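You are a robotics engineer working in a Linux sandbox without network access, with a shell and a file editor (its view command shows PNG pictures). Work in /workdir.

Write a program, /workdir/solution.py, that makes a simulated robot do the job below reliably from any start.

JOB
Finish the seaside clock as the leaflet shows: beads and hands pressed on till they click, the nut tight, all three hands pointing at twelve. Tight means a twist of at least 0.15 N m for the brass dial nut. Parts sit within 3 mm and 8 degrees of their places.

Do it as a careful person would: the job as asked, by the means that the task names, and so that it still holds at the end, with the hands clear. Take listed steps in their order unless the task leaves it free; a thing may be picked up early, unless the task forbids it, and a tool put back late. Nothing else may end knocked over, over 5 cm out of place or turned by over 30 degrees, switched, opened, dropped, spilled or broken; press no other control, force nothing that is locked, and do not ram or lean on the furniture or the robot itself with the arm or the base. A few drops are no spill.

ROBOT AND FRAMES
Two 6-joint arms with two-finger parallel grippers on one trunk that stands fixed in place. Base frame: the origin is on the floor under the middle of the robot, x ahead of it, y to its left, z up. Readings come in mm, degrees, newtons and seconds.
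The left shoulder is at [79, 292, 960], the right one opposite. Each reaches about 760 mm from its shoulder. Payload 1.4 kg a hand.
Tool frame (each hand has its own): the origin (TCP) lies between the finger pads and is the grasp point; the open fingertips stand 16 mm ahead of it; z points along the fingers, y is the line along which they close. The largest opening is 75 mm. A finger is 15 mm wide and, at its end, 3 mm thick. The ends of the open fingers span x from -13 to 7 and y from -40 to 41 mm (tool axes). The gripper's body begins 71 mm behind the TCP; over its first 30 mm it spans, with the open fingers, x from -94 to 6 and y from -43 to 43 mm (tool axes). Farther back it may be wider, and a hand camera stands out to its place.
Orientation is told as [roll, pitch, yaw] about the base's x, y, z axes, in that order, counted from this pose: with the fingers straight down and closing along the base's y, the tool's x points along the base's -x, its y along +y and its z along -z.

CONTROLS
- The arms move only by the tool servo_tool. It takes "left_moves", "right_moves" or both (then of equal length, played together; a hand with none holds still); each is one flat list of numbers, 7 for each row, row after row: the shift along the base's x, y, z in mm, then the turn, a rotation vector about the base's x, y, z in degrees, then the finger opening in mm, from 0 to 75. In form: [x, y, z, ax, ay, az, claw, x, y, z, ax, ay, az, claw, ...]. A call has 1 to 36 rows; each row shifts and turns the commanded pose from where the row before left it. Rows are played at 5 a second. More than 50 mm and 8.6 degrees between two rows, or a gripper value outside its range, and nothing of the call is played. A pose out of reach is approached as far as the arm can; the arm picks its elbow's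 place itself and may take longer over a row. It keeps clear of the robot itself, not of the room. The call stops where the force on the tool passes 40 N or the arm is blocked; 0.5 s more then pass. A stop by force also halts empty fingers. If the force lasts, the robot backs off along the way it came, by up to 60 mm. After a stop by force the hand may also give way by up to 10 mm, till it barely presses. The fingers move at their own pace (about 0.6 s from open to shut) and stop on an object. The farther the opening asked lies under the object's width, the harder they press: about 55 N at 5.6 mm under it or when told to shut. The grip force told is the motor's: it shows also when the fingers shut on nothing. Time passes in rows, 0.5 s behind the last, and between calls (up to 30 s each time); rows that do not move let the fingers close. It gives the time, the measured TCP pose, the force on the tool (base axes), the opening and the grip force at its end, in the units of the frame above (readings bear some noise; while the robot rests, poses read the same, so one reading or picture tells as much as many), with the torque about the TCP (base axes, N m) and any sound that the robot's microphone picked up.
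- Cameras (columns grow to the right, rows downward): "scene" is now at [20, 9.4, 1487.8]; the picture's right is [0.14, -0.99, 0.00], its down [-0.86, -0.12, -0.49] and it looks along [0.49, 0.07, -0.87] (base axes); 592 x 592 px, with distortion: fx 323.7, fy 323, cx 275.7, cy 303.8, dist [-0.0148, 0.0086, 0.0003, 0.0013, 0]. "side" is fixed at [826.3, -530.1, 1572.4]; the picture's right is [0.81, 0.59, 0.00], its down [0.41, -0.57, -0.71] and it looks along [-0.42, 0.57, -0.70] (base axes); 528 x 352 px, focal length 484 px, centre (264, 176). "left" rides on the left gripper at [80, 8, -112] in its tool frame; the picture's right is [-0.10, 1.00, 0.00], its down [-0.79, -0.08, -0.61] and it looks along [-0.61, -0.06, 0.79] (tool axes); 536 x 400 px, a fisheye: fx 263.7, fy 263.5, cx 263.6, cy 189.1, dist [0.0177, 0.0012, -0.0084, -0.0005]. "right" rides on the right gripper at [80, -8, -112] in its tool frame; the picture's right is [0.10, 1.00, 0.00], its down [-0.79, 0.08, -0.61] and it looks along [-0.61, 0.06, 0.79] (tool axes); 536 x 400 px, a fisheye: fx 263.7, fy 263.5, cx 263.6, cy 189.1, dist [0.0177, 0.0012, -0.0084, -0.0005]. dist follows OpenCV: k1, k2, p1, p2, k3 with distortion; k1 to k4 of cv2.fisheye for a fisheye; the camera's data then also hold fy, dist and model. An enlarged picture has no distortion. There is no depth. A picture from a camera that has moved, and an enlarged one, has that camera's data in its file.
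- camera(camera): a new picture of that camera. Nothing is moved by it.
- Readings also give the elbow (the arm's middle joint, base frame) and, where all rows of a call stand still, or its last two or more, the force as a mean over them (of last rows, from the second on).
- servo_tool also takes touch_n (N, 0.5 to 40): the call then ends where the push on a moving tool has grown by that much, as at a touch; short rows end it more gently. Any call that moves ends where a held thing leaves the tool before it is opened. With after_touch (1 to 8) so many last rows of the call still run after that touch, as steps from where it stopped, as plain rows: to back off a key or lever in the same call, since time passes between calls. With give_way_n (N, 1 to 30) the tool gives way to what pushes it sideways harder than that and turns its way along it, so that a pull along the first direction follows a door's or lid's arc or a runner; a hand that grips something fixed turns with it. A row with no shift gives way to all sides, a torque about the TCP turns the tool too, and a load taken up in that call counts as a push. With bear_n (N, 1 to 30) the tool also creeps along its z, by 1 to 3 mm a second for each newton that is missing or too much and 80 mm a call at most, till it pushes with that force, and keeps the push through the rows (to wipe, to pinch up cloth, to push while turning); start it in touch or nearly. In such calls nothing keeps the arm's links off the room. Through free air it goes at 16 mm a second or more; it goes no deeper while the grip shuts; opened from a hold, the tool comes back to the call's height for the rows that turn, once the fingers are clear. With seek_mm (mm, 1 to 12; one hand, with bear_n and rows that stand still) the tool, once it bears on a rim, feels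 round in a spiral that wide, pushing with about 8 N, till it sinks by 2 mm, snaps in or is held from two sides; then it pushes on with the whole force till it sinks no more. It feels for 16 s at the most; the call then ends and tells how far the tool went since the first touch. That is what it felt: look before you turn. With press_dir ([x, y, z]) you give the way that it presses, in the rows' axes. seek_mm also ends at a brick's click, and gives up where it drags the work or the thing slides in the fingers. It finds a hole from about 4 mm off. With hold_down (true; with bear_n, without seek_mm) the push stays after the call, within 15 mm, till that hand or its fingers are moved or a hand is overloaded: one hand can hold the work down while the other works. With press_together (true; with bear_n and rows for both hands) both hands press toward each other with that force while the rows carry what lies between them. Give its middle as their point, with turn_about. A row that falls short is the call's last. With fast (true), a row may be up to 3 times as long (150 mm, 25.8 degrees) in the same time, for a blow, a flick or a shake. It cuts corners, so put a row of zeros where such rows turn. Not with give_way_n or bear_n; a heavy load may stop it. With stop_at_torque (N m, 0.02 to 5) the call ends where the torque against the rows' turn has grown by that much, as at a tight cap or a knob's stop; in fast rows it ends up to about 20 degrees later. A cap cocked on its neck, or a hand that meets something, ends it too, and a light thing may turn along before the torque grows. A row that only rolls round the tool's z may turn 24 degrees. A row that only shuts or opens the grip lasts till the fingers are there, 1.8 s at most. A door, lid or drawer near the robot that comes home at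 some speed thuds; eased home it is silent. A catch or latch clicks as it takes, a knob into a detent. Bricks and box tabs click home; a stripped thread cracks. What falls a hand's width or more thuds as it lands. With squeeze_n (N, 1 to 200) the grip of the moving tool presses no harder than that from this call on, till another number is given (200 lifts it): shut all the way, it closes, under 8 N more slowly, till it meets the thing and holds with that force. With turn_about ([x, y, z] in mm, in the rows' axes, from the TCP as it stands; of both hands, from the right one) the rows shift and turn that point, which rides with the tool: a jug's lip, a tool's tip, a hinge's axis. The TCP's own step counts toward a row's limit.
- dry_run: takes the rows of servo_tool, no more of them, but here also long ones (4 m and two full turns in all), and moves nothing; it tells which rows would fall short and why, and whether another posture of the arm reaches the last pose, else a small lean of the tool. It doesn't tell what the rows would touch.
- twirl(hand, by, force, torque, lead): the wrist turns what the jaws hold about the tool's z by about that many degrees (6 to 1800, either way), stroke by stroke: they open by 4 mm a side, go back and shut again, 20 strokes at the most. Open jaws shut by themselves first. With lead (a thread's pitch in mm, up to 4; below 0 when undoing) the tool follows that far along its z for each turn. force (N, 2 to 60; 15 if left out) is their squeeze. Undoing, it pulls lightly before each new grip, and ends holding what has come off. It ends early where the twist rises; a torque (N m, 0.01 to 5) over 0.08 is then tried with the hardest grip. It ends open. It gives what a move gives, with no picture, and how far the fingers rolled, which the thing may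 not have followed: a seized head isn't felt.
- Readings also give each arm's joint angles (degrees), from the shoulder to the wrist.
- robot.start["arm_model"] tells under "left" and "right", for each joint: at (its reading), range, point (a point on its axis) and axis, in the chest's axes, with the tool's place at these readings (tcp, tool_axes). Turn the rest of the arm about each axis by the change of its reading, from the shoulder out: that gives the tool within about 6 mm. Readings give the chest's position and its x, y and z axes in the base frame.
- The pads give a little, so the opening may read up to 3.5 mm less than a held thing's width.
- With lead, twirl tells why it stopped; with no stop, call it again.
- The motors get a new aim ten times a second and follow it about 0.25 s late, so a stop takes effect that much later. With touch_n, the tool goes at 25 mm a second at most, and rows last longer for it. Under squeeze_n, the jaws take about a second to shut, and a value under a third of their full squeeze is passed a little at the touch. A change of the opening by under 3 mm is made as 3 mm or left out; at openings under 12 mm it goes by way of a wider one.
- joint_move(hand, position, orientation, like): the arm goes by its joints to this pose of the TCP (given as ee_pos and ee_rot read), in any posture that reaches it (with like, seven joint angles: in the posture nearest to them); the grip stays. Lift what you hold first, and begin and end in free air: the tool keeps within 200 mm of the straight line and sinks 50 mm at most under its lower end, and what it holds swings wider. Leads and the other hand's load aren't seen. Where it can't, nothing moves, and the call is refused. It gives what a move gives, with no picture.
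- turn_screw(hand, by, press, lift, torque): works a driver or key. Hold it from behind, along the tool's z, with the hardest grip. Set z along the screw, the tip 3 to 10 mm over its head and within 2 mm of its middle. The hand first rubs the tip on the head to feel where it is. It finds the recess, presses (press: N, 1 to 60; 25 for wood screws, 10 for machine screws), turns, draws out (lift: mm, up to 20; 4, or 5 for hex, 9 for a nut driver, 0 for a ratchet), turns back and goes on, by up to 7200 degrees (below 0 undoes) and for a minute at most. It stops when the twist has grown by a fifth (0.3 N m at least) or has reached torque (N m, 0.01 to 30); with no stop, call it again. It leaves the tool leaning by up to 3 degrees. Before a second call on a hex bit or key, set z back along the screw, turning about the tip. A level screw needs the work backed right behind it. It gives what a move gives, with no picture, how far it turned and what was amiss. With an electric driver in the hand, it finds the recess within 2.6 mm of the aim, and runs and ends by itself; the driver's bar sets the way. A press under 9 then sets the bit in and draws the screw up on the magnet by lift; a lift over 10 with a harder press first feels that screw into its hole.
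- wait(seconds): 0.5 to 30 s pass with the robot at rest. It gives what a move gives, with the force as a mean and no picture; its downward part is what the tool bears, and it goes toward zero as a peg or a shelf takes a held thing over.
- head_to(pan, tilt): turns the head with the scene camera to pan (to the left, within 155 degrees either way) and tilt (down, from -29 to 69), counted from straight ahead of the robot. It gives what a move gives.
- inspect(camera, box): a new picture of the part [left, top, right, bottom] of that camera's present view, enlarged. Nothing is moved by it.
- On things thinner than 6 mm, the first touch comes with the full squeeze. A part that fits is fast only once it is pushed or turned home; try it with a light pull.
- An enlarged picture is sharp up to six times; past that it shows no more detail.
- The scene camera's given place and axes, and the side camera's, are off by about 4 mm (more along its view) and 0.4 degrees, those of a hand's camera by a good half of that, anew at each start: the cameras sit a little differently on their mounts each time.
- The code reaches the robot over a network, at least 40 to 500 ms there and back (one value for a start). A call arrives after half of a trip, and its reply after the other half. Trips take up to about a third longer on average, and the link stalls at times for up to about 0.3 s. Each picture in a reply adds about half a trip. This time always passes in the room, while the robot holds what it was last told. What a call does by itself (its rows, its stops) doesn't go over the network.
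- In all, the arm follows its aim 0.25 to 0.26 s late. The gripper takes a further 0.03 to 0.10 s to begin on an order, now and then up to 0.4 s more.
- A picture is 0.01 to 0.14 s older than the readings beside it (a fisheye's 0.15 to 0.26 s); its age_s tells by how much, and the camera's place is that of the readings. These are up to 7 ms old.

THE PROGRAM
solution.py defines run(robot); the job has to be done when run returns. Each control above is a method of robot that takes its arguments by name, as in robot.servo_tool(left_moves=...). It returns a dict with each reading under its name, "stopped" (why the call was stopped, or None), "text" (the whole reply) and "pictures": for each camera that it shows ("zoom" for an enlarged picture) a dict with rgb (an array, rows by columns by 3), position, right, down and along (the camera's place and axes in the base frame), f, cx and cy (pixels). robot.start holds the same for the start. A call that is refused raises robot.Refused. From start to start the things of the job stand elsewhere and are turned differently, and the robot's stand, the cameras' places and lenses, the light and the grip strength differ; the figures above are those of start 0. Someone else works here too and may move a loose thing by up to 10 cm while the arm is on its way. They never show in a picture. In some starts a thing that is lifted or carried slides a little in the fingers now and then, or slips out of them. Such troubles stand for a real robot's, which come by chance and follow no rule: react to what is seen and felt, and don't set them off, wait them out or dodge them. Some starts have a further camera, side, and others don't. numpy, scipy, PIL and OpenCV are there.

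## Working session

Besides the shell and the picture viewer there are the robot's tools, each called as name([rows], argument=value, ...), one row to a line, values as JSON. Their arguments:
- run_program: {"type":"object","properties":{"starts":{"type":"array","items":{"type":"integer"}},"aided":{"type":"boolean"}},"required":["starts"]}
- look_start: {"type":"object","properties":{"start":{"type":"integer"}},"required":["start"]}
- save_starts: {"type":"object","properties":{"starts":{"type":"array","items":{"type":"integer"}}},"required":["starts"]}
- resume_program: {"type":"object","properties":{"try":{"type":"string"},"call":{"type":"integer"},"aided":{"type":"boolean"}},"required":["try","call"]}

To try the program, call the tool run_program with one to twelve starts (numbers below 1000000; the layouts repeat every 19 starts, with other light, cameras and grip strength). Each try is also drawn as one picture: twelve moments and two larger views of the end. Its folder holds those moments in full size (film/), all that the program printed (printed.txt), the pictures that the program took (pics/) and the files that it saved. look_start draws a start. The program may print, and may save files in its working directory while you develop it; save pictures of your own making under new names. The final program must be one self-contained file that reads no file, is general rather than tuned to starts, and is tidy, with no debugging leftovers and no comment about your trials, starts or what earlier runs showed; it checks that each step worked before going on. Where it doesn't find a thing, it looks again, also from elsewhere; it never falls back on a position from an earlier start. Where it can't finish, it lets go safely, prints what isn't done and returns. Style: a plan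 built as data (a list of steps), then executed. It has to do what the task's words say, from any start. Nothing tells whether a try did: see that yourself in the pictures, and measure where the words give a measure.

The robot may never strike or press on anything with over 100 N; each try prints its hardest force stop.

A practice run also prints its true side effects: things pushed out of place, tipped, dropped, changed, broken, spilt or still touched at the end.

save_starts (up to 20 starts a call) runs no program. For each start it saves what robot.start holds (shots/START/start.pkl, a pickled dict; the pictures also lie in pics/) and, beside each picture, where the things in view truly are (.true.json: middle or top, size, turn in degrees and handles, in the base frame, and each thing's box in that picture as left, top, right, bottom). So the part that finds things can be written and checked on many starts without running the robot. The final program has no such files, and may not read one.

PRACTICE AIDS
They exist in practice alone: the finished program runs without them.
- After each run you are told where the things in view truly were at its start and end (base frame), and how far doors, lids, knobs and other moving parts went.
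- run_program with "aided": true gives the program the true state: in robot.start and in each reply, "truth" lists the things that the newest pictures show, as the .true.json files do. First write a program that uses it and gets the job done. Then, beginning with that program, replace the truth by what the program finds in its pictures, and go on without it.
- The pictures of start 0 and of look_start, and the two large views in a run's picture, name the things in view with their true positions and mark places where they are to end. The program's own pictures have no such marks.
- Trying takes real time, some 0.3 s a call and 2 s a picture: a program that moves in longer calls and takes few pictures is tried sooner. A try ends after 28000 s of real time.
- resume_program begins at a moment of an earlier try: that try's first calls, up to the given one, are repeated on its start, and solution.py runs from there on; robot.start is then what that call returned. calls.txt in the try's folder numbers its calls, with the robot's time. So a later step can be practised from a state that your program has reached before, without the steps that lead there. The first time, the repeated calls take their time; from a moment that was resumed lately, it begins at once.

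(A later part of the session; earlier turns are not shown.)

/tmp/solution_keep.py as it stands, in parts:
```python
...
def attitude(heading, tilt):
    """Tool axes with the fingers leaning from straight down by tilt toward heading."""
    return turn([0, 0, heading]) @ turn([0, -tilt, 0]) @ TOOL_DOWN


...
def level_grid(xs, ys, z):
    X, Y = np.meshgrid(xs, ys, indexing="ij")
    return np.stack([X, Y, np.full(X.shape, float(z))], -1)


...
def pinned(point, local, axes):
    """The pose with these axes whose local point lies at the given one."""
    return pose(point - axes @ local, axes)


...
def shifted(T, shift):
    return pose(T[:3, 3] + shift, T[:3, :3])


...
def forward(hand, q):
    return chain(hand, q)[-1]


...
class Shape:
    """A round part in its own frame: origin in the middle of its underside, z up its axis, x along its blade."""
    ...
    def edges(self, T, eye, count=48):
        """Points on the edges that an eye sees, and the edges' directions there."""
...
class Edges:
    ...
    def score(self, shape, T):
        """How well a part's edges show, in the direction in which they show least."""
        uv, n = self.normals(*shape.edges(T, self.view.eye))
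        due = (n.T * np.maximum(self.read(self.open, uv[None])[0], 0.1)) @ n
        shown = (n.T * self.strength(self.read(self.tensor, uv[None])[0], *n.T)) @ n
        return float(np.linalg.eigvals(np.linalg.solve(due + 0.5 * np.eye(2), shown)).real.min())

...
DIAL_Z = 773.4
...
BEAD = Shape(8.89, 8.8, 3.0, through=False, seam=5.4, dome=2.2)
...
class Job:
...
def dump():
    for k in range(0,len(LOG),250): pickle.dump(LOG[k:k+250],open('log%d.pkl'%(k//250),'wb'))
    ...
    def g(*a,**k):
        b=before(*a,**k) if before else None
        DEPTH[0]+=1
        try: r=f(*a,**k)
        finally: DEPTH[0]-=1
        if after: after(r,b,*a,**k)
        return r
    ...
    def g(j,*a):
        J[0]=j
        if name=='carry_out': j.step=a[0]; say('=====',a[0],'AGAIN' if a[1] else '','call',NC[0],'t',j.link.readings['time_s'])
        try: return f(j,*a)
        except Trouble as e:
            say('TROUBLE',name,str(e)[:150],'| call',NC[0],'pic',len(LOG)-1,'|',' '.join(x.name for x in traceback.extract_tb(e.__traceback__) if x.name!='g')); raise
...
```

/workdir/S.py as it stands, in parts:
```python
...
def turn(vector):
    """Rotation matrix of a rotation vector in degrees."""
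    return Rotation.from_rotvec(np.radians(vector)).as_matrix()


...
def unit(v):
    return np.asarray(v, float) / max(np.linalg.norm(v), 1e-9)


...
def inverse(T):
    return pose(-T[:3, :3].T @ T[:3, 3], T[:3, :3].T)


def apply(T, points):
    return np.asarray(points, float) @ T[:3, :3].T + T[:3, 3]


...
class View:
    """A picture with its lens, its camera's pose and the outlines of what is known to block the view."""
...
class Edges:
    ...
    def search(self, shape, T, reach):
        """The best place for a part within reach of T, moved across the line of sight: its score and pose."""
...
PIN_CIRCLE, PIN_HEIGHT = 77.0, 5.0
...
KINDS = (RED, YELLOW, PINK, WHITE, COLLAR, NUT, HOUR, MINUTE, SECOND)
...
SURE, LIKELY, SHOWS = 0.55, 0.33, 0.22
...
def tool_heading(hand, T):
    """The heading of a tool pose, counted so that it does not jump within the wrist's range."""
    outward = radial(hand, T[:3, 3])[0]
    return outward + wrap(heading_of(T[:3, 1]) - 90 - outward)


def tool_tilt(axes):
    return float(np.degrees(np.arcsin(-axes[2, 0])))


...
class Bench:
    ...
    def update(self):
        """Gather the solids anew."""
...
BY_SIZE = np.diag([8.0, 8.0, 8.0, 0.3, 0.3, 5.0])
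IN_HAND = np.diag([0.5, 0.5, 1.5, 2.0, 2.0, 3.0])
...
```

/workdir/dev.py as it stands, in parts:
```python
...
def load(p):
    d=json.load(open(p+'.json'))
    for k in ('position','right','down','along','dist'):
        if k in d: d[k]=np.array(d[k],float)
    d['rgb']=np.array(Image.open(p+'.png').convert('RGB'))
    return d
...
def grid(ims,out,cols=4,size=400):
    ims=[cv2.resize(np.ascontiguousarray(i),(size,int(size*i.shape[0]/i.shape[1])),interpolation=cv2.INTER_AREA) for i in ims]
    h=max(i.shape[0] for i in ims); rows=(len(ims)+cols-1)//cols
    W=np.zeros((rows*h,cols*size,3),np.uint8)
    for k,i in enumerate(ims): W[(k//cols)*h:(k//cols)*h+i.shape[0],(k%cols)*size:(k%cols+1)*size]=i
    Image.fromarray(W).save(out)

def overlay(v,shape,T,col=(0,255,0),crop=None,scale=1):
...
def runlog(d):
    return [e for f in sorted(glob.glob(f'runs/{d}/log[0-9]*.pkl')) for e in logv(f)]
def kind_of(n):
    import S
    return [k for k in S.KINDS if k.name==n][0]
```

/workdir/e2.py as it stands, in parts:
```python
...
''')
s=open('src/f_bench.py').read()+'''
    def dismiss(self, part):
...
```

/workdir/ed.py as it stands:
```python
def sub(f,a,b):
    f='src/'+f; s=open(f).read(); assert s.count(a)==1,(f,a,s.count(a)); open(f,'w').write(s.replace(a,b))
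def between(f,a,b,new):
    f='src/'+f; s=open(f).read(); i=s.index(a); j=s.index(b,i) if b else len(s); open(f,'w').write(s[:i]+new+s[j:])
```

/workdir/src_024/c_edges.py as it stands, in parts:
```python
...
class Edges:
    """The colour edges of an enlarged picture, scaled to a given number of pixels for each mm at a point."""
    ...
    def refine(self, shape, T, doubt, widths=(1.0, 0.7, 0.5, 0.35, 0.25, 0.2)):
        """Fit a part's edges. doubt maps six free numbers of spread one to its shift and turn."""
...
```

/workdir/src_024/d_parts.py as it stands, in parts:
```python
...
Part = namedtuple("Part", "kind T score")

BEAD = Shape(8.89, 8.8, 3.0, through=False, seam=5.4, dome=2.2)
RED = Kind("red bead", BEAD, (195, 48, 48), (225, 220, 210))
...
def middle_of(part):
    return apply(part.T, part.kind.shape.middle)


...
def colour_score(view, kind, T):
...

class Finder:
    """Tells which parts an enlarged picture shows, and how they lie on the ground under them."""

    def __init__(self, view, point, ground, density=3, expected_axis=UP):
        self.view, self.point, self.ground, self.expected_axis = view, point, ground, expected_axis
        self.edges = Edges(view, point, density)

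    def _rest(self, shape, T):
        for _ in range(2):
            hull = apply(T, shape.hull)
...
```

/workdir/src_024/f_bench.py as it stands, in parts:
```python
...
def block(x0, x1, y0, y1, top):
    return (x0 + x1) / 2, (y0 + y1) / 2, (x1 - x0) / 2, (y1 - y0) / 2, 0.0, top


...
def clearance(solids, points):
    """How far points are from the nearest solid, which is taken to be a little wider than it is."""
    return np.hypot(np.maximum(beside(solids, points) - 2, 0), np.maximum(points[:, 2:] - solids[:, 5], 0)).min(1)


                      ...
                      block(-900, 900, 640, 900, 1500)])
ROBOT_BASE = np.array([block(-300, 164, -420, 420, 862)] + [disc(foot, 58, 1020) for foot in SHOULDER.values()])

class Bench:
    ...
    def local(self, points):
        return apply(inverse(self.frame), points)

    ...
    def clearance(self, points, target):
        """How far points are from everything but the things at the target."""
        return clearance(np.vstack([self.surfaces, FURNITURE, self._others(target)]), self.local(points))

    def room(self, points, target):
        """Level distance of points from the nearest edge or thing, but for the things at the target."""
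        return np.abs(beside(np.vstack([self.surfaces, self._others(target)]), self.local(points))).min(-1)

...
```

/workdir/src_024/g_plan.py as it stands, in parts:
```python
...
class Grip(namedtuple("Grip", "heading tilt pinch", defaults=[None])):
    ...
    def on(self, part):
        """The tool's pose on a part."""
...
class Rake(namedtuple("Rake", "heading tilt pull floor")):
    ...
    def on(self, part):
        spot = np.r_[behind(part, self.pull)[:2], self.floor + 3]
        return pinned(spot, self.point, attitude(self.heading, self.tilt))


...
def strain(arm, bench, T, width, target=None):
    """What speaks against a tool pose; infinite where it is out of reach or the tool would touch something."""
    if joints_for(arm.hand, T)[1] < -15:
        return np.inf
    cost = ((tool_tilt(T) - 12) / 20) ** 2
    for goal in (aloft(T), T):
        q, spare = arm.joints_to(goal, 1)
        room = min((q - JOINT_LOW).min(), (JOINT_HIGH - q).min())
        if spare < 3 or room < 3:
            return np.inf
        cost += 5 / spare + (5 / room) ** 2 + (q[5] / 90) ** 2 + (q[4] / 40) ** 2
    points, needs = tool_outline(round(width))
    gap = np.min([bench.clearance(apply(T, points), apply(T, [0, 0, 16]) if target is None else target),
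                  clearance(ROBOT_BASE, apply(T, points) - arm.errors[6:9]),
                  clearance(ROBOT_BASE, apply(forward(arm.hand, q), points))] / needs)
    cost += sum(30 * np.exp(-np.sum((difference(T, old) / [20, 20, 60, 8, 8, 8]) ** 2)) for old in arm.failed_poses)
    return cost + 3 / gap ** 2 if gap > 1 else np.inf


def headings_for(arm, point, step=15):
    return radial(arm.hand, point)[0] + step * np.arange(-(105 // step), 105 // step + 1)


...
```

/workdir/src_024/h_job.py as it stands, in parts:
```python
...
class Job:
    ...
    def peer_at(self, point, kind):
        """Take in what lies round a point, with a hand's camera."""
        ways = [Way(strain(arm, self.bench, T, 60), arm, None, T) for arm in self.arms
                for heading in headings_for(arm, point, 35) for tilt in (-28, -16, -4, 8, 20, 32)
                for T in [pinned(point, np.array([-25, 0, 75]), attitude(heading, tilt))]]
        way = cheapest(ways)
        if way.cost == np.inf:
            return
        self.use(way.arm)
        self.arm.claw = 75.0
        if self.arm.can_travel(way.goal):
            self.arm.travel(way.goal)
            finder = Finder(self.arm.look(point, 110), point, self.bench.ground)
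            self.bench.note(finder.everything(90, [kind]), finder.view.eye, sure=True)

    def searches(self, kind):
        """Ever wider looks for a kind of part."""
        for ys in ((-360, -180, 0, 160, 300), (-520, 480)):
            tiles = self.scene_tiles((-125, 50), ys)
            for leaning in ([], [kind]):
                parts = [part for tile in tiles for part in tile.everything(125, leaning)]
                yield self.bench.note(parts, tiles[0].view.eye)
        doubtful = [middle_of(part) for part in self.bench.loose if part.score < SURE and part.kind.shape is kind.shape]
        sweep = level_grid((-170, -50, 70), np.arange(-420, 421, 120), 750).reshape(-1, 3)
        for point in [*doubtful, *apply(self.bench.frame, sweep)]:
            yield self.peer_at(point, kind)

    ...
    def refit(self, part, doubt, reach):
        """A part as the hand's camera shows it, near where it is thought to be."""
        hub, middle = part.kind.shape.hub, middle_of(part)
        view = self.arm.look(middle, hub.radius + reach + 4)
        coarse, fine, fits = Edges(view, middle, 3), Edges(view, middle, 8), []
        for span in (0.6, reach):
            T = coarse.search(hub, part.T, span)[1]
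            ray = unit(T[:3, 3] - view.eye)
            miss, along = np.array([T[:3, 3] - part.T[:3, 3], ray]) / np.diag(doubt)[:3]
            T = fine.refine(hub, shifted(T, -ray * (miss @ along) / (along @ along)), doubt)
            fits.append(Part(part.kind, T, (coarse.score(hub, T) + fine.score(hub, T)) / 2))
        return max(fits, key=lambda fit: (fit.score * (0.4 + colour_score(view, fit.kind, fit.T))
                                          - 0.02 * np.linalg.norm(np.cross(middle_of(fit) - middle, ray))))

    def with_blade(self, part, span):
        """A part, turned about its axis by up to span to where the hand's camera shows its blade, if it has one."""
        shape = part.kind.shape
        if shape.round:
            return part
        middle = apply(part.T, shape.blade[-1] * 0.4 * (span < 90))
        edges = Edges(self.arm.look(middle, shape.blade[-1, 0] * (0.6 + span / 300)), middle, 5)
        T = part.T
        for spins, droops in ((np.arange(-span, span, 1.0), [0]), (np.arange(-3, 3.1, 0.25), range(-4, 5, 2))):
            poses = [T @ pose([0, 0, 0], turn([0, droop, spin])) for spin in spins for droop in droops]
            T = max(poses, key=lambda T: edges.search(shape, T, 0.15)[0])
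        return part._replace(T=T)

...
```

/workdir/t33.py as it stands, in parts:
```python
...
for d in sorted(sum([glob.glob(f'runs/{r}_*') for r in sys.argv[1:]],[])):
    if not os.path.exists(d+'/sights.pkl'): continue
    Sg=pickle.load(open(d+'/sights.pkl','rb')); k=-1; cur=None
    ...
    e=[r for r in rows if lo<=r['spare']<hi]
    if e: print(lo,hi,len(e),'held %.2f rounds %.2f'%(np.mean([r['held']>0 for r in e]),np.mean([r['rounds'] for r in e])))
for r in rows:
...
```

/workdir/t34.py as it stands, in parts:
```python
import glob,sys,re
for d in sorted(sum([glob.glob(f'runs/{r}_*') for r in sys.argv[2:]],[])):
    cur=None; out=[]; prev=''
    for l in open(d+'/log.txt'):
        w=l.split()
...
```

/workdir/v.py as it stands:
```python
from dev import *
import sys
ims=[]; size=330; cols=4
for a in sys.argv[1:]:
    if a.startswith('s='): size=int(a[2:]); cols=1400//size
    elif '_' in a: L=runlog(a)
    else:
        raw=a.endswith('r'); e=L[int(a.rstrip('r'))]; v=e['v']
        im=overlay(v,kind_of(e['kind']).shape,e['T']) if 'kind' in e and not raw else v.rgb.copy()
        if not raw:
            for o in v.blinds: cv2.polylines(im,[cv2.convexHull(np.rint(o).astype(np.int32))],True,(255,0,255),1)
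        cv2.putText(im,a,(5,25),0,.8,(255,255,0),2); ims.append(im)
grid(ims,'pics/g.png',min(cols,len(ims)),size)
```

```bash
cd /workdir; cat > t35.py <<'E'
from dev import *
from S import *
import re,sys
rows=[]
for d in sorted(sum([glob.glob(f'runs/{r}_*') for r in sys.argv[1:]],[])):
    if not os.path.exists(d+'/sights.pkl'): continue
    Sg=pickle.load(open(d+'/sights.pkl','rb')); k=-1; cur=None; prev=''; cor=[]
    for l in open(d+'/log.txt'):
        w=l.split()
        if not w: continue
        vs=[np.array([float(x) for x in m.replace(',',' ').split()]) for m in re.findall(r'\[([-0-9., e]*?)\]',l)]
        if w[0]=='=====': name=w[3] if w[3]=='bead' else w[2]; cur=None; cor=[]
        if w[0]=='correct': cor.append(float(w[1]))
        if w[0]=='THREAD': cur=dict(d=d[-3:],name=name,tries=[],cor=cor,tops=[])
        if w[0]=='sight' and w[2]=='True': k+=1
        if cur is None: continue
        if w[0]=='press': prev=w[1]
        if w[0]=='load' and prev in('3.0','0'):
            h=tool_heading(Sg[k][0],Sg[k][2]); cur.update(hand=Sg[k][0][0],tilt=tool_tilt(Sg[k][2]))
            (cur['tries'] if prev=='3.0' else cur['tops']).append(turn([0,0,-h])@vs[0]); prev=''
        if w[0]=='on_post' and cur['tries']: rows.append(cur); cur=None
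        elif w[0]=='TROUBLE': cur=None
B=[r for r in rows if r['name']=='bead']
for lo,hi in ((-40,5),(5,12),(12,17),(17,22),(22,27),(27,32),(32,50)):
    e=[r for r in B if lo<=r['tilt']<hi]
    if e: X=np.array([r['tries'][-1] for r in e]); print(lo,hi,len(e),'final',np.median(X,0).round(1),X.std(0).round(1),'rounds %.2f'%np.mean([len(r['tries']) for r in e]),'cor %.1f'%np.median([sum(r['cor']) for r in e]))
for d in sorted({r['d'] for r in B}):
    print(d,' '.join('%s%.0f:%.1f'%(r['hand'],r['tilt'],r['tries'][-1][0]) for r in B if r['d']==d))
print('tops',np.percentile([t[2] for r in B for t in r['tops']],[10,25,50,75,90]),PIN_HEIGHT)
E
python3 t35.py 024
```

```text
5 12 21 final [-0.1 -0.   0.5] [0.3 0.2 0.6] rounds 1.24 cor -1.5
12 17 36 final [ 0.2 -0.   0.4] [0.6 0.2 0.6] rounds 1.11 cor -0.9
17 22 19 final [ 0.4 -0.1  0.6] [0.6 0.2 0.6] rounds 1.21 cor -0.9
22 27 20 final [ 0.2 -0.1  0.5] [0.9 0.2 0.9] rounds 1.65 cor 0.0
27 32 17 final [ 0.8 -0.1  0.3] [0.7 0.2 0.8] rounds 1.88 cor -0.0
32 50 16 final [ 1.7 -0.1  0.4] [1.  0.2 1.3] rounds 3.00 cor 1.3
114 l22:0.5 r25:1.2 l9:-0.1 l28:-0.7 l15:0.4 l10:0.3 l14:0.3 l27:1.3 l15:0.6 l14:0.3 l13:-0.4 l17:-0.2
116 r29:0.2 r12:-0.2 r12:-0.7 l8:0.2 l15:-0.1 r11:-0.5 r13:-0.5
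117 l31:0.6 r11:-0.1
119 r38:1.7 r15:-0.4 r11:0.0 r31:0.8 r34:-0.4 r18:-0.4 r16:0.1 r35:2.6 r24:-0.6 r12:0.4 r16:1.9 r37:1.8
120 l32:2.0 r20:-0.0 r11:-0.8 r34:0.9 r29:0.2 r12:-0.3 r16:-0.6 r37:1.7 r22:-1.9 r12:-0.5 r24:-0.2 r35:3.2
122 r35:2.0 r16:0.6 r16:0.9 l11:0.2 l16:0.5 r13:-0.3 r16:-0.5 r38:2.1 r19:-1.1 r15:-0.5 r23:0.5 l11:-0.2
123 r33:-0.7 r22:-0.0 l12:0.6 r29:0.1 r28:1.0 r12:-0.1 r16:0.1 l28:1.6 r20:-0.5 r12:-0.2 r18:1.0 r36:0.8
124 r20:0.7 r11:-0.5 r6:0.0 r16:0.1 r17:0.4 r13:-1.1 r12:-0.7 r25:0.3 r17:0.9 r11:0.2 r15:-0.6 r21:-0.4
126 l21:0.6 l18:0.5 l10:0.3 l25:0.1 l14:0.5 l8:0.4 l22:0.9 l14:0.1 l11:0.0 l19:0.4 l11:-0.1 l24:-0.7
127 l25:0.9 r38:1.0 l14:0.9 l29:0.9 l25:1.4 l14:0.7 r24:-0.1 l16:0.3 l24:1.1 r20:-0.5 l18:1.0 l12:0.4
131 l30:1.1 r24:-0.6 r20:0.4 l17:0.5 l28:1.3 r15:-1.1 r25:0.2 l25:1.5 r26:0.0 r29:-0.2 l31:0.4 l17:0.5
132 l33:1.4 r26:1.5 r19:-0.4 l17:0.5 l33:2.2 r20:-1.0 r29:1.1 l28:0.5 r34:1.3 r24:0.5 r37:1.9 l21:0.9
tops [ 3.8  4.6 17.1 19.5 21.1] 5.0
```

```bash
cd /workdir; sed -n 1,70p src/c_edges.py; cat > t36.py <<'E'
from dev import *
from S import *
import re,sys
out=[]
for d in sorted(glob.glob('runs/024_*')):
    L=runlog(os.path.basename(d)); pic=None
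    for l in open(d+'/log.txt'):
        w=l.split()
        if w and w[0]=='refit': pic=int(w[1])
        if w and w[0]=='on_post' and w[1]!='None':
            e=L[pic]; out.append((d[-3:],e['hand'],e['kind'],e['v'].__dict__,e['T'],tool_tilt(e['tool'])))
pickle.dump(out,open('/tmp/onpost.pkl','wb'))
E
python3 t36.py; cat > t37.py <<'E'
from dev import *
from S import *
O=pickle.load(open('/tmp/onpost.pkl','rb')); D=[]
for d,h,k,vd,T,tilt in O:
    v=View.__new__(View); v.__dict__.update(vd); K=kind_of(k); m=apply(T,K.shape.middle)
    D.append((d,h,K,v,Edges(v,m,8),T,tilt,m))
def bias(e,shape=None):
    d,h,K,v,E,T,tilt,m=e; sh=shape or K.shape.hub
    F=E.refine(sh,E.refine(sh,T,BY_SIZE),BY_SIZE); return (apply(F,sh.middle)-apply(T,sh.middle))@unit(m-v.eye)
def table(sel,shape=None):
    R=[(e[6],bias(e,shape)) for e in D if sel(e)]; s=''
    for lo,hi in ((0,12),(12,17),(17,22),(22,27),(27,32),(32,50)):
        x=[b for t,b in R if lo<=t<hi]
        if x: s+=' %d:%+.1f±%.1f(%d)'%(lo,np.median(x),np.std(x),len(x))
    return s
if __name__=='__main__':
    for K in KINDS: print(K.name,table(lambda e:e[2] is K))
E
python3 t37.py
```

```text
# ------------------------------------------------------------------- edges

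class Shape:
    """A round part in its own frame: origin in the middle of its underside, z up its axis, x along its blade."""

    BLADE_Z = 1.0

    def __init__(self, radius, height, bore=0.0, through=True, seam=0.0, chamfer=0.0, dome=0.0, blade=()):
        self.radius, self.height, self.bore, self.through = radius, height, bore, through
        self.seam, self.chamfer, self.middle = seam, chamfer, UP * height / 2
        self.blade = np.array([(*corner, self.BLADE_Z) for corner in blade]).reshape(-1, 3)
        self.round, self.reversible = not blade, through and not blade
        self.hub = self if self.round else Shape(radius, height, bore, through, seam, chamfer)
        rim = circle(12) * radius
        self.hull = np.vstack([rim, rim + UP * height, 0.6 * rim + UP * (height + dome), self.blade])

    def flipped(self, T):
        """The pose that fills the same space the other way up."""
        return T @ pose(2 * self.middle, turn([180, 0, 0]))

    def drop(self, axes):
        """How far the lowest point lies under the middle."""
        return -((self.hull - self.middle) @ axes[2]).min()

    def marks(self, T, eye):
        """Points that an eye sees: on the wall, on the face's rim and nearer its middle."""
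        e, ring = unit(apply(inverse(T), eye)), circle(20)
        wall = ring[ring @ e > 0.2] * self.radius
        face, z = ring[:len(ring) * (abs(e[2]) > 0.2)], UP * self.height * (e[2] > 0)
        groups = (np.vstack([wall + 0.6 * self.middle, wall + 1.4 * self.middle]),
                  face * 0.87 * self.radius + z, face * max(0.47 * self.radius, self.bore + 1.1) + z)
        return [apply(T, points) for points in groups]

    def edges(self, T, eye, count=48):
        """Points on the edges that an eye sees, and the edges' directions there."""
        e = apply(inverse(T), eye)
        ring = circle(count)
        around = np.cross(UP, ring)
        facing, sparse = ring @ e > self.radius, np.arange(count) % 3 == 0
        above, below = e[2] > self.height, e[2] < 0
        circles = [(self.radius, 0.0, facing | below),
                   (self.radius, self.height - self.chamfer, facing | above),
                   (self.radius - self.chamfer, self.height, np.full(count, above and self.chamfer > 0)),
                   (self.radius, self.seam, facing & sparse & (self.seam > 0)),
                   (self.bore, 0.0, sparse & (below and self.bore > 0)),
                   (self.bore, self.height, sparse & (above and self.bore > 0 and self.through))]
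        points = [ring[seen] * radius + z * UP for radius, z, seen in circles]
        ways = [around[seen] for _, _, seen in circles]
        off_axis = np.hypot(e[0], e[1])
        if off_axis > self.radius:
            spread = np.degrees(np.arccos(self.radius / off_axis))
            steps = int(count / 6 * self.height / self.radius * off_axis / np.linalg.norm(e))
            for side in (-1, 1):
                rise = (np.arange(steps) + 0.5)[:, None] / max(steps, 1) * self.height * UP
                points.append(level(heading_of(e) + side * spread) * self.radius + rise)
                ways.append(np.tile(UP, (steps, 1)))
        for side in (-1, 1):
            corners = self.blade * [1, side, 1]
            for a, b in zip(corners, corners[1:]):
                line = np.linspace(a, b, int(np.linalg.norm(b - a) / 2.5) + 3)[1:-1]
                on_top = line + (e - line) * (self.height - self.BLADE_Z) / max(e[2] - self.BLADE_Z, 1.0)
                line = line[np.hypot(on_top[:, 0], on_top[:, 1]) > self.radius + 0.5]
                points.append(line)
                ways.append(np.tile(unit(b - a), (len(line), 1)))
        return apply(T, np.concatenate(points)), np.concatenate(ways) @ T[:3, :3].T


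class Edges:
red bead  17:+0.3±0.0(2) 22:+0.2±0.2(2) 27:+1.0±0.3(4) 32:+1.3±0.2(4)
yellow bead  0:-0.1±0.4(10) 12:+0.1±0.4(9) 17:+0.1±0.2(4) 22:+0.5±0.1(5) 27:+0.7±0.1(4) 32:+1.1±0.3(2)
pink bead  0:-1.0±0.4(6) 12:-0.8±0.5(16) 17:-1.2±0.1(3) 22:+0.2±0.3(6) 27:+0.3±0.7(7) 32:+1.0±0.2(5)
white bead  0:-0.6±0.3(6) 12:-0.6±0.4(10) 17:-0.5±0.3(11) 22:-0.2±0.4(6) 27:+0.2±0.2(2) 32:+0.9±0.8(5)
collar  0:-1.0±0.1(4) 12:-0.4±0.2(4) 17:+0.1±0.0(1) 22:-1.0±0.0(1) 27:-0.1±0.0(1)
nut  0:-0.0±0.7(78) 12:+0.8±0.0(3) 17:+0.5±0.4(25) 22:+0.7±0.1(2) 27:+0.4±0.4(41)
hour hand  12:-1.3±0.2(6) 17:-0.8±0.2(3) 32:-0.4±0.0(1)
minute hand  0:-2.0±0.0(1) 12:-1.9±0.2(5) 17:-1.7±0.2(3) 32:-0.9±0.0(1)
second hand  0:-0.9±0.0(1) 12:-0.6±0.2(5) 17:-0.4±0.0(1) 22:-0.0±0.1(2) 27:+0.5±0.0(1)
```

```bash
cd /workdir; cat > t38.py <<'E'
from t37 import *
def bias2(e,sh):
    d,h,K,v,E,T,tilt,m=e
    T=E.refine(sh,T,np.diag([.02,.02,3,1,1,5]))
    F=E.refine(sh,E.refine(sh,T,BY_SIZE),BY_SIZE); return (apply(F,sh.middle)-apply(T,sh.middle))@unit(m-v.eye),T[2,3]-DIAL_Z,E.score(sh,T)
B=[e for e in D if e[2].shape is BEAD]; tl=np.array([e[6] for e in B])
for r,h,s in ((8.89,8.8,5.4),(8.89,8.65,5.4),(8.89,8.5,5.3),(8.92,8.6,5.3),(8.89,8.95,5.4)):
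    sh=Shape(r,h,3.0,through=False,seam=s,dome=2.2); R=np.array([bias2(e,sh) for e in B])
    print(r,h,s,[np.median(R[(tl>=lo)&(tl<hi)],0).round(2).tolist() for lo,hi in ((0,17),(17,27),(27,32),(32,50))])
E
python3 t38.py
```

```text
8.89 8.8 5.4 [[-0.46, -0.3, 0.74], [-0.08, -0.26, 0.78], [0.55, -0.39, 0.76], [1.08, -0.34, 0.72]]
8.89 8.65 5.4 [[-0.84, -0.21, 0.75], [-0.49, -0.17, 0.79], [-0.01, -0.3, 0.78], [0.52, -0.26, 0.74]]
8.89 8.5 5.3 [[-1.2, -0.1, 0.75], [-0.89, -0.07, 0.8], [-0.53, -0.19, 0.77], [-0.08, -0.16, 0.76]]
8.92 8.6 5.3 [[-0.51, -0.17, 0.75], [-0.17, -0.13, 0.79], [0.23, -0.25, 0.78], [0.7, -0.22, 0.75]]
8.89 8.95 5.4 [[-0.05, -0.38, 0.75], [0.38, -0.36, 0.76], [1.11, -0.51, 0.74], [1.53, -0.45, 0.7]]
```

```bash
cd /workdir; awk '/===== the second/{c++} c>=1' runs/024_start126/log.txt | cut -c1-120 | grep -v "sight\|correct" | head -36; python3 v.py s=280 024_start126 343 345 347 348 352 353 356 357 364 416
```

```text
===== the second hand on the arbor  call 1044 t 1704.9
find second hand s0.66 lean0 hd8 [375.3 338.4 759. ]
way left cost 0.5 hd 8 tilt 12 pinch None direct 1.1s
 refit 342 0.61 [-0.2 -0.   0.2  0.  -0.  -0. ] tool [ 9.9 -1.  48.2] w 42.5
 blade 343 FINAL off12 0.0 in tool 0.7 change [-0.  -0.  -0.2]
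examine 341 second hand s0.66 lean0 hd8 [375.3 338.4 759. ] -> second hand s0.65 lean0 hd9 [373.5 338.4 759. ]
refit 344 0.60 [ 1.5  0.1 -2.  -0.1  0.1  0. ] tool [ 9.5 -0.9 48.8] w 42.5
settle True 4 [-0.1  1.  -0.7] sag 0.1
refit 345 0.59 [ 0.4  0.8 -0.1  0.  -0.1  0. ] tool [ 2.5 -0.3 17.9] w 24.5
refit 346 0.38 [ 0.3  0.   0.  -0.  -0.1  0. ] tool [ 2.1 -0.3 18. ] w 12.1
THREAD call 1061
  refit 348 0.35 [ 0.1 -0.  -0.1 -1.3 -0.1  0. ] tool [ 2.  -0.3 18.1] w 12.1
 load True [ 0.3 -1.4 17. ] -0.5
 blade 349 held off12 -0.6 in tool 1.1 change [-0.3  2.  -0.1]
 settle False 4 [1.  0.1 0.1] sag 0.0
 settle False 10 [ 0.8 -0.3 -0.2] sag -0.0
 press 3.0 [-1.  -0.4 28.9] [-1.49, 0.48, 3.67]
  refit 352 0.35 [-0.1  0.1  0.1  0.1 -1.7  0.1] tool [ 2.1 -0.3 18. ] w 11.8
 load True [-0.8 -0.2  1.9] -1.6
 press 6 [-1.4  0.1 28.8] [-1.0, 0.37, 6.64]
 press 9 [-1.3  0.  28.2] [-1.12, 0.22, 10.61]
 press 12 [-1.6  0.  27.7] [-0.11, 0.05, 13.98]
 press 16 [-2.1 -0.1 27.2] [-0.79, -0.12, 17.44]
 press 0 [-0.7 -0.7 29.4] [-1.33, 0.35, 0.66]
  refit 353 0.46 [-1.4 -0.2 -7.4  0.   3.8 -0.3] tool [ 5.  -0.3 25. ] w 11.8
 load True [-2.2 -0.6 -5.5] -2.0
 settle True 2 [-0.   0.6  1. ] sag 0.0
 settle True 1 [-0.1 -0.2  0.2] sag -0.2
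 press 3.0 [-6.1  1.4 21.2] [-0.33, -0.2, 2.64]
  refit 356 0.34 [-0.2 -1.  -2.3 -0.4  1.3  0. ] tool [ 5.8 -1.3 27.1] w 11.8
 load True [-6.2  0.4 -8.1] 0.4
 press 0 [-5.8  1.3 22. ] [1.84, -1.14, 0.54]
  refit 357 0.34 [-0.   0.1 -0.1 -0.   1.  -0. ] tool [ 5.9 -1.3 27.2] w 11.8
 load True [-6.1  0.4 -7.9] 0.4
 settle False 4 [ 0.5  0.3 -0.8] sag 0.1
 settle False 10 [-0.3  0.2  0.7] sag -0.1
```

View /workdir/pics/g.png

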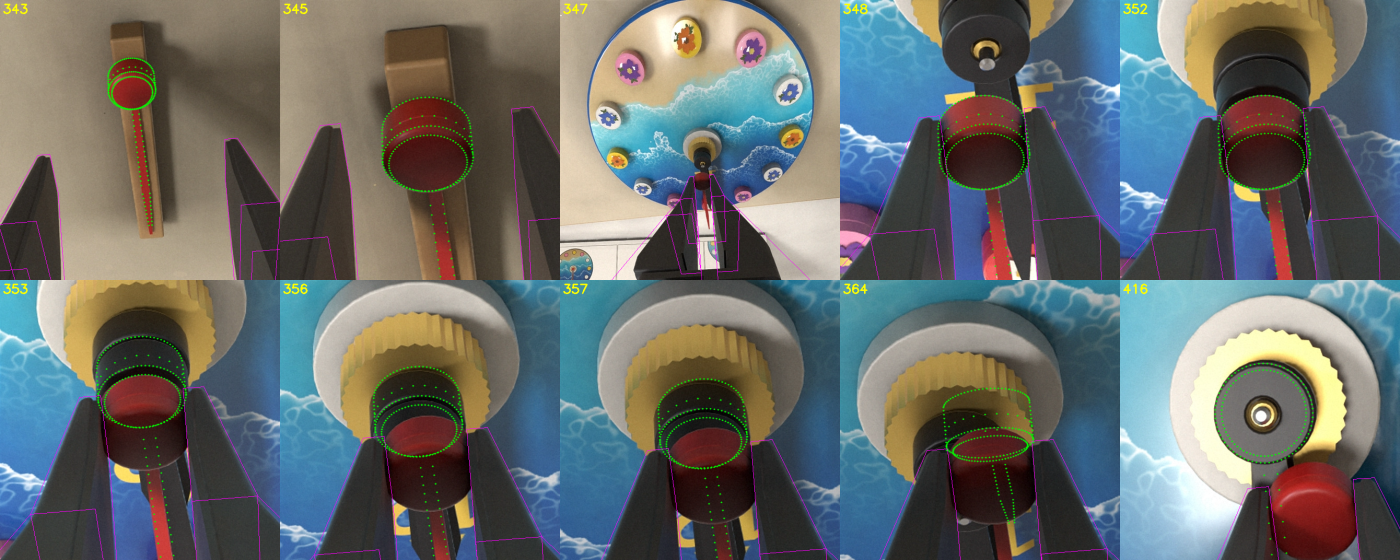

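```bash
cd /workdir; cat > t39.py <<'E'
from dev import *
from S import *
import re,sys
out=[];ims=[]
for d in sorted(sum([glob.glob(f'runs/{r}_*') for r in sys.argv[1:]],[])):
    L=runlog(os.path.basename(d)); pics=[]; last=None; n=0
    for l in open(d+'/log.txt'):
        w=l.split()
        if not w: continue
        if w[0]=='refit': pics.append((int(w[1]),float(w[2]),len(l)-len(l.lstrip()))); continue
        if w[0]=='load' and pics:
            ind=len(l)-len(l.lstrip()); mine=[p for p in pics if p[2]>ind]; e=L[mine[0][0]]
            K=kind_of(e['kind']); sh=np.linalg.norm(apply(e['T'],K.shape.middle)-apply(e['T0'],K.shape.middle))
            out.append((d[5:],mine[0][0],e['kind'],e['view'],e['T0'],e['T'],e['tool'],last,mine[0][1],sh))
        if pics: last=pics[-1][1] if len(pics)<5 else pics[-5][1]
        pics=[]
print(len(out),np.percentile([o[8]/max(o[7],.01) for o in out if o[9]<1],[1,5,10,25,50]))
big=[o for o in out if o[9]>1.8]
keep=big+[o for o in out if o[9]<=1.8][::12]
pickle.dump(keep,open('/tmp/held.pkl','wb')); print(len(big))
for k,o in enumerate(big):
    v=View.__new__(View); v.__dict__.update(o[3]); v.rgb=cv2.imdecode(v.rgb,1); K=kind_of(o[2]); m=apply(o[4],K.shape.middle)
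    c,f=Edges(v,m,3),Edges(v,m,8); T=f.refine(K.shape.hub,c.search(K.shape.hub,o[4],.6)[1],IN_HAND); near=(c.score(K.shape.hub,T)+f.score(K.shape.hub,T))/2
    if o[8]<SHOWS: continue
    im=cv2.resize(overlay(v,K.shape.hub,o[5]),(175,175),interpolation=cv2.INTER_AREA); t=apply(inverse(o[6])@o[5],K.shape.middle)
    cv2.putText(im,'%s/%d %.1f'%(o[0].replace('_start',':')[1:],o[1],o[9]),(2,12),0,.42,(255,255,0),1); cv2.putText(im,'%.2f n%.2f w%.2f %.0f,%.0f'%(o[7],near,o[8],t[0],t[2]),(2,168),0,.4,(255,255,0),1); ims.append(im)
print(len(ims)); grid(ims[:40],'pics/g.png',8,175)
E
python3 t39.py 022 023 024
```

```text
776 [0.33729665 0.71339286 0.78538462 0.89069602 1.        ]
22
15
```

View /workdir/pics/g.png

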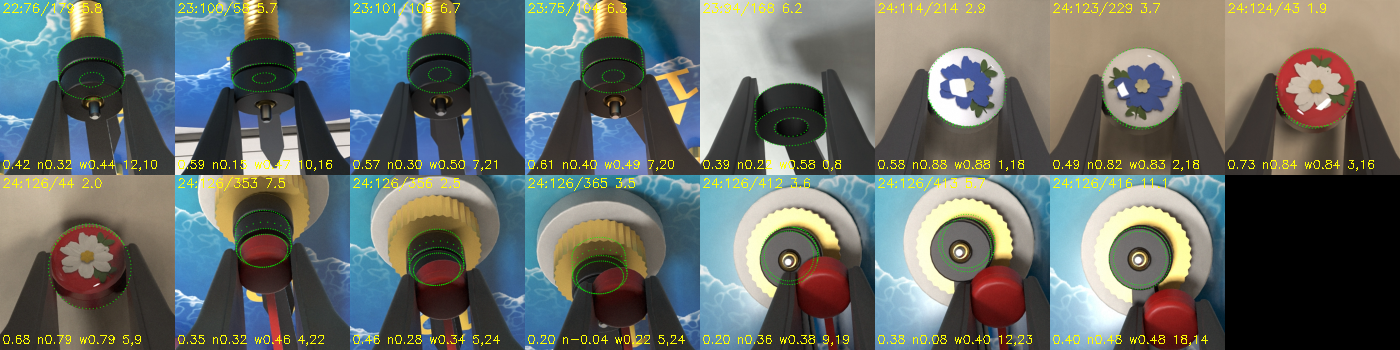

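```bash
cd /workdir; cat > t40.py <<'E'
import glob,sys,re,numpy as np
S={True:[],False:[]};FC={}
for d in sorted(sum([glob.glob(f'runs/{r}_*') for r in sys.argv[1:]],[])):
    seq=None;snap=False
    for l in open(d+'/log.txt'):
        w=l.split()
        if not w: continue
        if w[0]=='=====': name=w[3] if w[3]=='bead' else w[2]
        if w[0]=='HEARD' and 'snap' in l: snap=True
        if w[0]=='press':
            v=np.array([float(x) for x in re.search(r'\[(.*?)\]',l).group(1).split()]); F=float(w[1])
            if w[1]=='3.0': seq=[];v0=v;snap=False
            elif seq is not None:
                if snap or F==0:
                    S[snap]+=[(d[-3:],name)+s for s in seq]; seq=None
                    if snap: FC.setdefault(name,[]).append(int(F))
                else: seq.append((F,np.hypot(*(v-v0)[:2]),v0[2]-v[2]))
for ok in S:
    for F in sorted({s[2] for s in S[ok]}):
        X=np.array([s[3:] for s in S[ok] if s[2]==F]); print(ok,F,len(X),'lat',np.percentile(X[:,0],[50,90,100]).round(1),'sink',np.percentile(X[:,1],[50,90,100]).round(1))
import collections
for k in FC: print(k,sorted(collections.Counter(FC[k]).items()))
E
python3 t40.py 022 023 024
```

```text
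True 6.0 113 lat [0.7 1.2 1.6] sink [0.5 1.2 3.2]
True 9.0 48 lat [0.5 1.  1.5] sink [1.1 2.1 4.6]
True 12.0 10 lat [0.9 1.2 1.2] sink [1.8 3.4 4. ]
False 6.0 22 lat [0.7 1.7 7.1] sink [0.2 1.  3.2]
False 9.0 23 lat [0.6 3.5 8.2] sink [0.9 2.7 6.5]
False 12.0 23 lat [1.1 3.9 9.2] sink [1.6 3.5 9.1]
False 16.0 22 lat [ 1.5  4.3 11.1] sink [2.6 5.4 8.6]
False 20.0 14 lat [ 4.   5.2 13.1] sink [ 4.9 11.  11.7]
False 24.0 13 lat [ 5.4  7.1 13.9] sink [ 7.1 14.  14.7]
False 27.0 1 lat [1.1 1.1 1.1] sink [-3.6 -3.6 -3.6]
False 28.0 12 lat [ 7.5  9.7 16.1] sink [11.9 21.  21.2]
False 31.0 13 lat [ 7.6 10.6 16.3] sink [13.3 22.8 23.5]
hour [(6, 8), (9, 6), (12, 5), (16, 2)]
minute [(6, 10), (9, 5), (12, 2), (16, 3)]
second [(6, 3), (9, 11), (12, 2), (16, 1)]
bead [(6, 36), (9, 49), (12, 29), (16, 4)]
```

```bash
cd /workdir; cat > /tmp/e1.py <<'E'
from ed import *
f='src/d_parts.py'
sub(f,"BEAD = Shape(8.89, 8.8, 3.0, through=False, seam=5.4, dome=2.2)","BEAD = Shape(8.92, 8.6, 3.0, through=False, seam=5.3, dome=2.4)")
sub(f,'''class Finder:
''','''def nearest_along_sight(T, eye, guess, doubt):
    """T, moved along the line of sight to where it strays least from a guess."""
    ray = unit(T[:3, 3] - eye)
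    miss, along = np.array([T[:3, 3] - guess[:3, 3], ray]) / np.diag(doubt)[:3]
    return shifted(T, -ray * (miss @ along) / (along @ along))


class Finder:
''')
f='src/f_bench.py'
sub(f,"block(-300, 164, -420, 420, 862)","block(-300, 170, -420, 420, 862)")
sub(f,'''    def room(self, points, target):
''','''    def in_sight(self, point, eye):
        """Whether an eye is sure to see a part at this point past the robot's base and the board's edges."""
        line = np.linspace(point, eye, 80)[5:]
        return clearance(ROBOT_BASE, line).min() > 4 and clearance(self.surfaces, self.local(line)).min() > 0

    def room(self, points, target):
''')
f='src/g_plan.py'
sub(f,"cost += 5 / spare + ","cost += (16 / spare) ** 2 + ")
sub(f,'''                  clearance(ROBOT_BASE, apply(T, points) - arm.errors[6:9]),
                  clearance(ROBOT_BASE, apply(forward(arm.hand, q), points))] / needs)''','''                  clearance(ROBOT_BASE, (apply(T, points) + apply(forward(arm.hand, q), points)) / 2)] / needs)''')
f='src/h_job.py'
sub(f,'''                for heading in headings_for(arm, point, 35) for tilt in (-28, -16, -4, 8, 20, 32)
                for T in [pinned(point, np.array([-25, 0, 75]), attitude(heading, tilt))]]''','''                for heading in headings_for(arm, point, 35) for tilt in (-28, -16, -4, 8, 20, 32)
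                for T in (pinned(point, np.array([x, 0, 75]), attitude(heading, tilt)) for x in (-25, 25))
                if self.bench.in_sight(point, (T @ arm.mount)[:3, 3])]''')
sub(f,'''        sweep = level_grid((-170, -50, 70), np.arange(-420, 421, 120), 750).reshape(-1, 3)
        for point in [*doubtful, *apply(self.bench.frame, sweep)]:
''','''        sweep = apply(self.bench.frame, level_grid((-200, -70, 60), np.arange(-420, 421, 120), 755).reshape(-1, 3))
        for point in [*doubtful, *np.maximum(sweep, [185, -np.inf, 0])]:
''')
between(f,'''        for span in (0.6, reach):
''','''
    def with_blade''','''        for span in (0.6, reach):
            T = nearest_along_sight(coarse.search(hub, part.T, span)[1], view.eye, part.T, doubt)
            T = fine.refine(hub, T, doubt)
            # With the fingers at its sides, a part shows its true size only face on.
            if doubt is not BY_SIZE and abs(ray @ T[:3, 2]) < 0.85:
                T = nearest_along_sight(T, view.eye, part.T, doubt)
            fits.append(Part(part.kind, T, (coarse.score(hub, T) + fine.score(hub, T)) / 2))
        return max(fits, key=lambda fit: (fit.score * (0.4 + colour_score(view, fit.kind, fit.T))
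                                          - 0.02 * np.linalg.norm(np.cross(middle_of(fit) - middle, ray))))
''')
sub(f,"coarse, fine, fits = Edges(view, middle, 3), Edges(view, middle, 8), []","coarse, fine, ray, fits = Edges(view, middle, 3), Edges(view, middle, 8), unit(middle - view.eye), []")
E
cat ed.py; PYTHONPATH=. python3 /tmp/e1.py; sed -n '/def refit/,/def with_blade/p' src/h_job.py
```

```text
def sub(f,a,b):
    f='src/'+f; s=open(f).read(); assert s.count(a)==1,(f,a,s.count(a)); open(f,'w').write(s.replace(a,b))
def between(f,a,b,new):
    f='src/'+f; s=open(f).read(); i=s.index(a); j=s.index(b,i) if b else len(s); open(f,'w').write(s[:i]+new+s[j:])
    def refit(self, part, doubt, reach):
        """A part as the hand's camera shows it, near where it is thought to be."""
        hub, middle = part.kind.shape.hub, middle_of(part)
        view = self.arm.look(middle, hub.radius + reach + 4)
        coarse, fine, fits = Edges(view, middle, 3), Edges(view, middle, 8), []
        for span in (0.6, reach):
            T = coarse.search(hub, part.T, span)[1]
            ray = unit(T[:3, 3] - view.eye)
            miss, along = np.array([T[:3, 3] - part.T[:3, 3], ray]) / np.diag(doubt)[:3]
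            T = fine.refine(hub, shifted(T, -ray * (miss @ along) / (along @ along)), doubt)
            fits.append(Part(part.kind, T, (coarse.score(hub, T) + fine.score(hub, T)) / 2))
        return max(fits, key=lambda fit: (fit.score * (0.4 + colour_score(view, fit.kind, fit.T))
                                          - 0.02 * np.linalg.norm(np.cross(middle_of(fit) - middle, ray))))

    def with_blade(self, part, span):Traceback (most recent call last):
  File "/tmp/e1.py", line 3, in <module>
    sub(f,"BEAD = Shape(8.89, 8.8, 3.0, through=False, seam=5.4, dome=2.2)","BEAD = Shape(8.92, 8.6, 3.0, through=False, seam=5.3, dome=2.4)")
    ~~~^^^^^^^^^^^^^^^^^^^^^^^^^^^^^^^^^^^^^^^^^^^^^^^^^^^^^^^^^^^^^^^^^^^^^^^^^^^^^^^^^^^^^^^^^^^^^^^^^^^^^^^^^^^^^^^^^^^^^^^^^^^^^^^^^^^^^^^
  File "/workdir/ed.py", line 2, in sub
    f='src/'+f; s=open(f).read(); assert s.count(a)==1,(f,a,s.count(a)); open(f,'w').write(s.replace(a,b))
                  ~~~~^^^
FileNotFoundError: [Errno 2] No such file or directory: 'src/src/d_parts.py'
```

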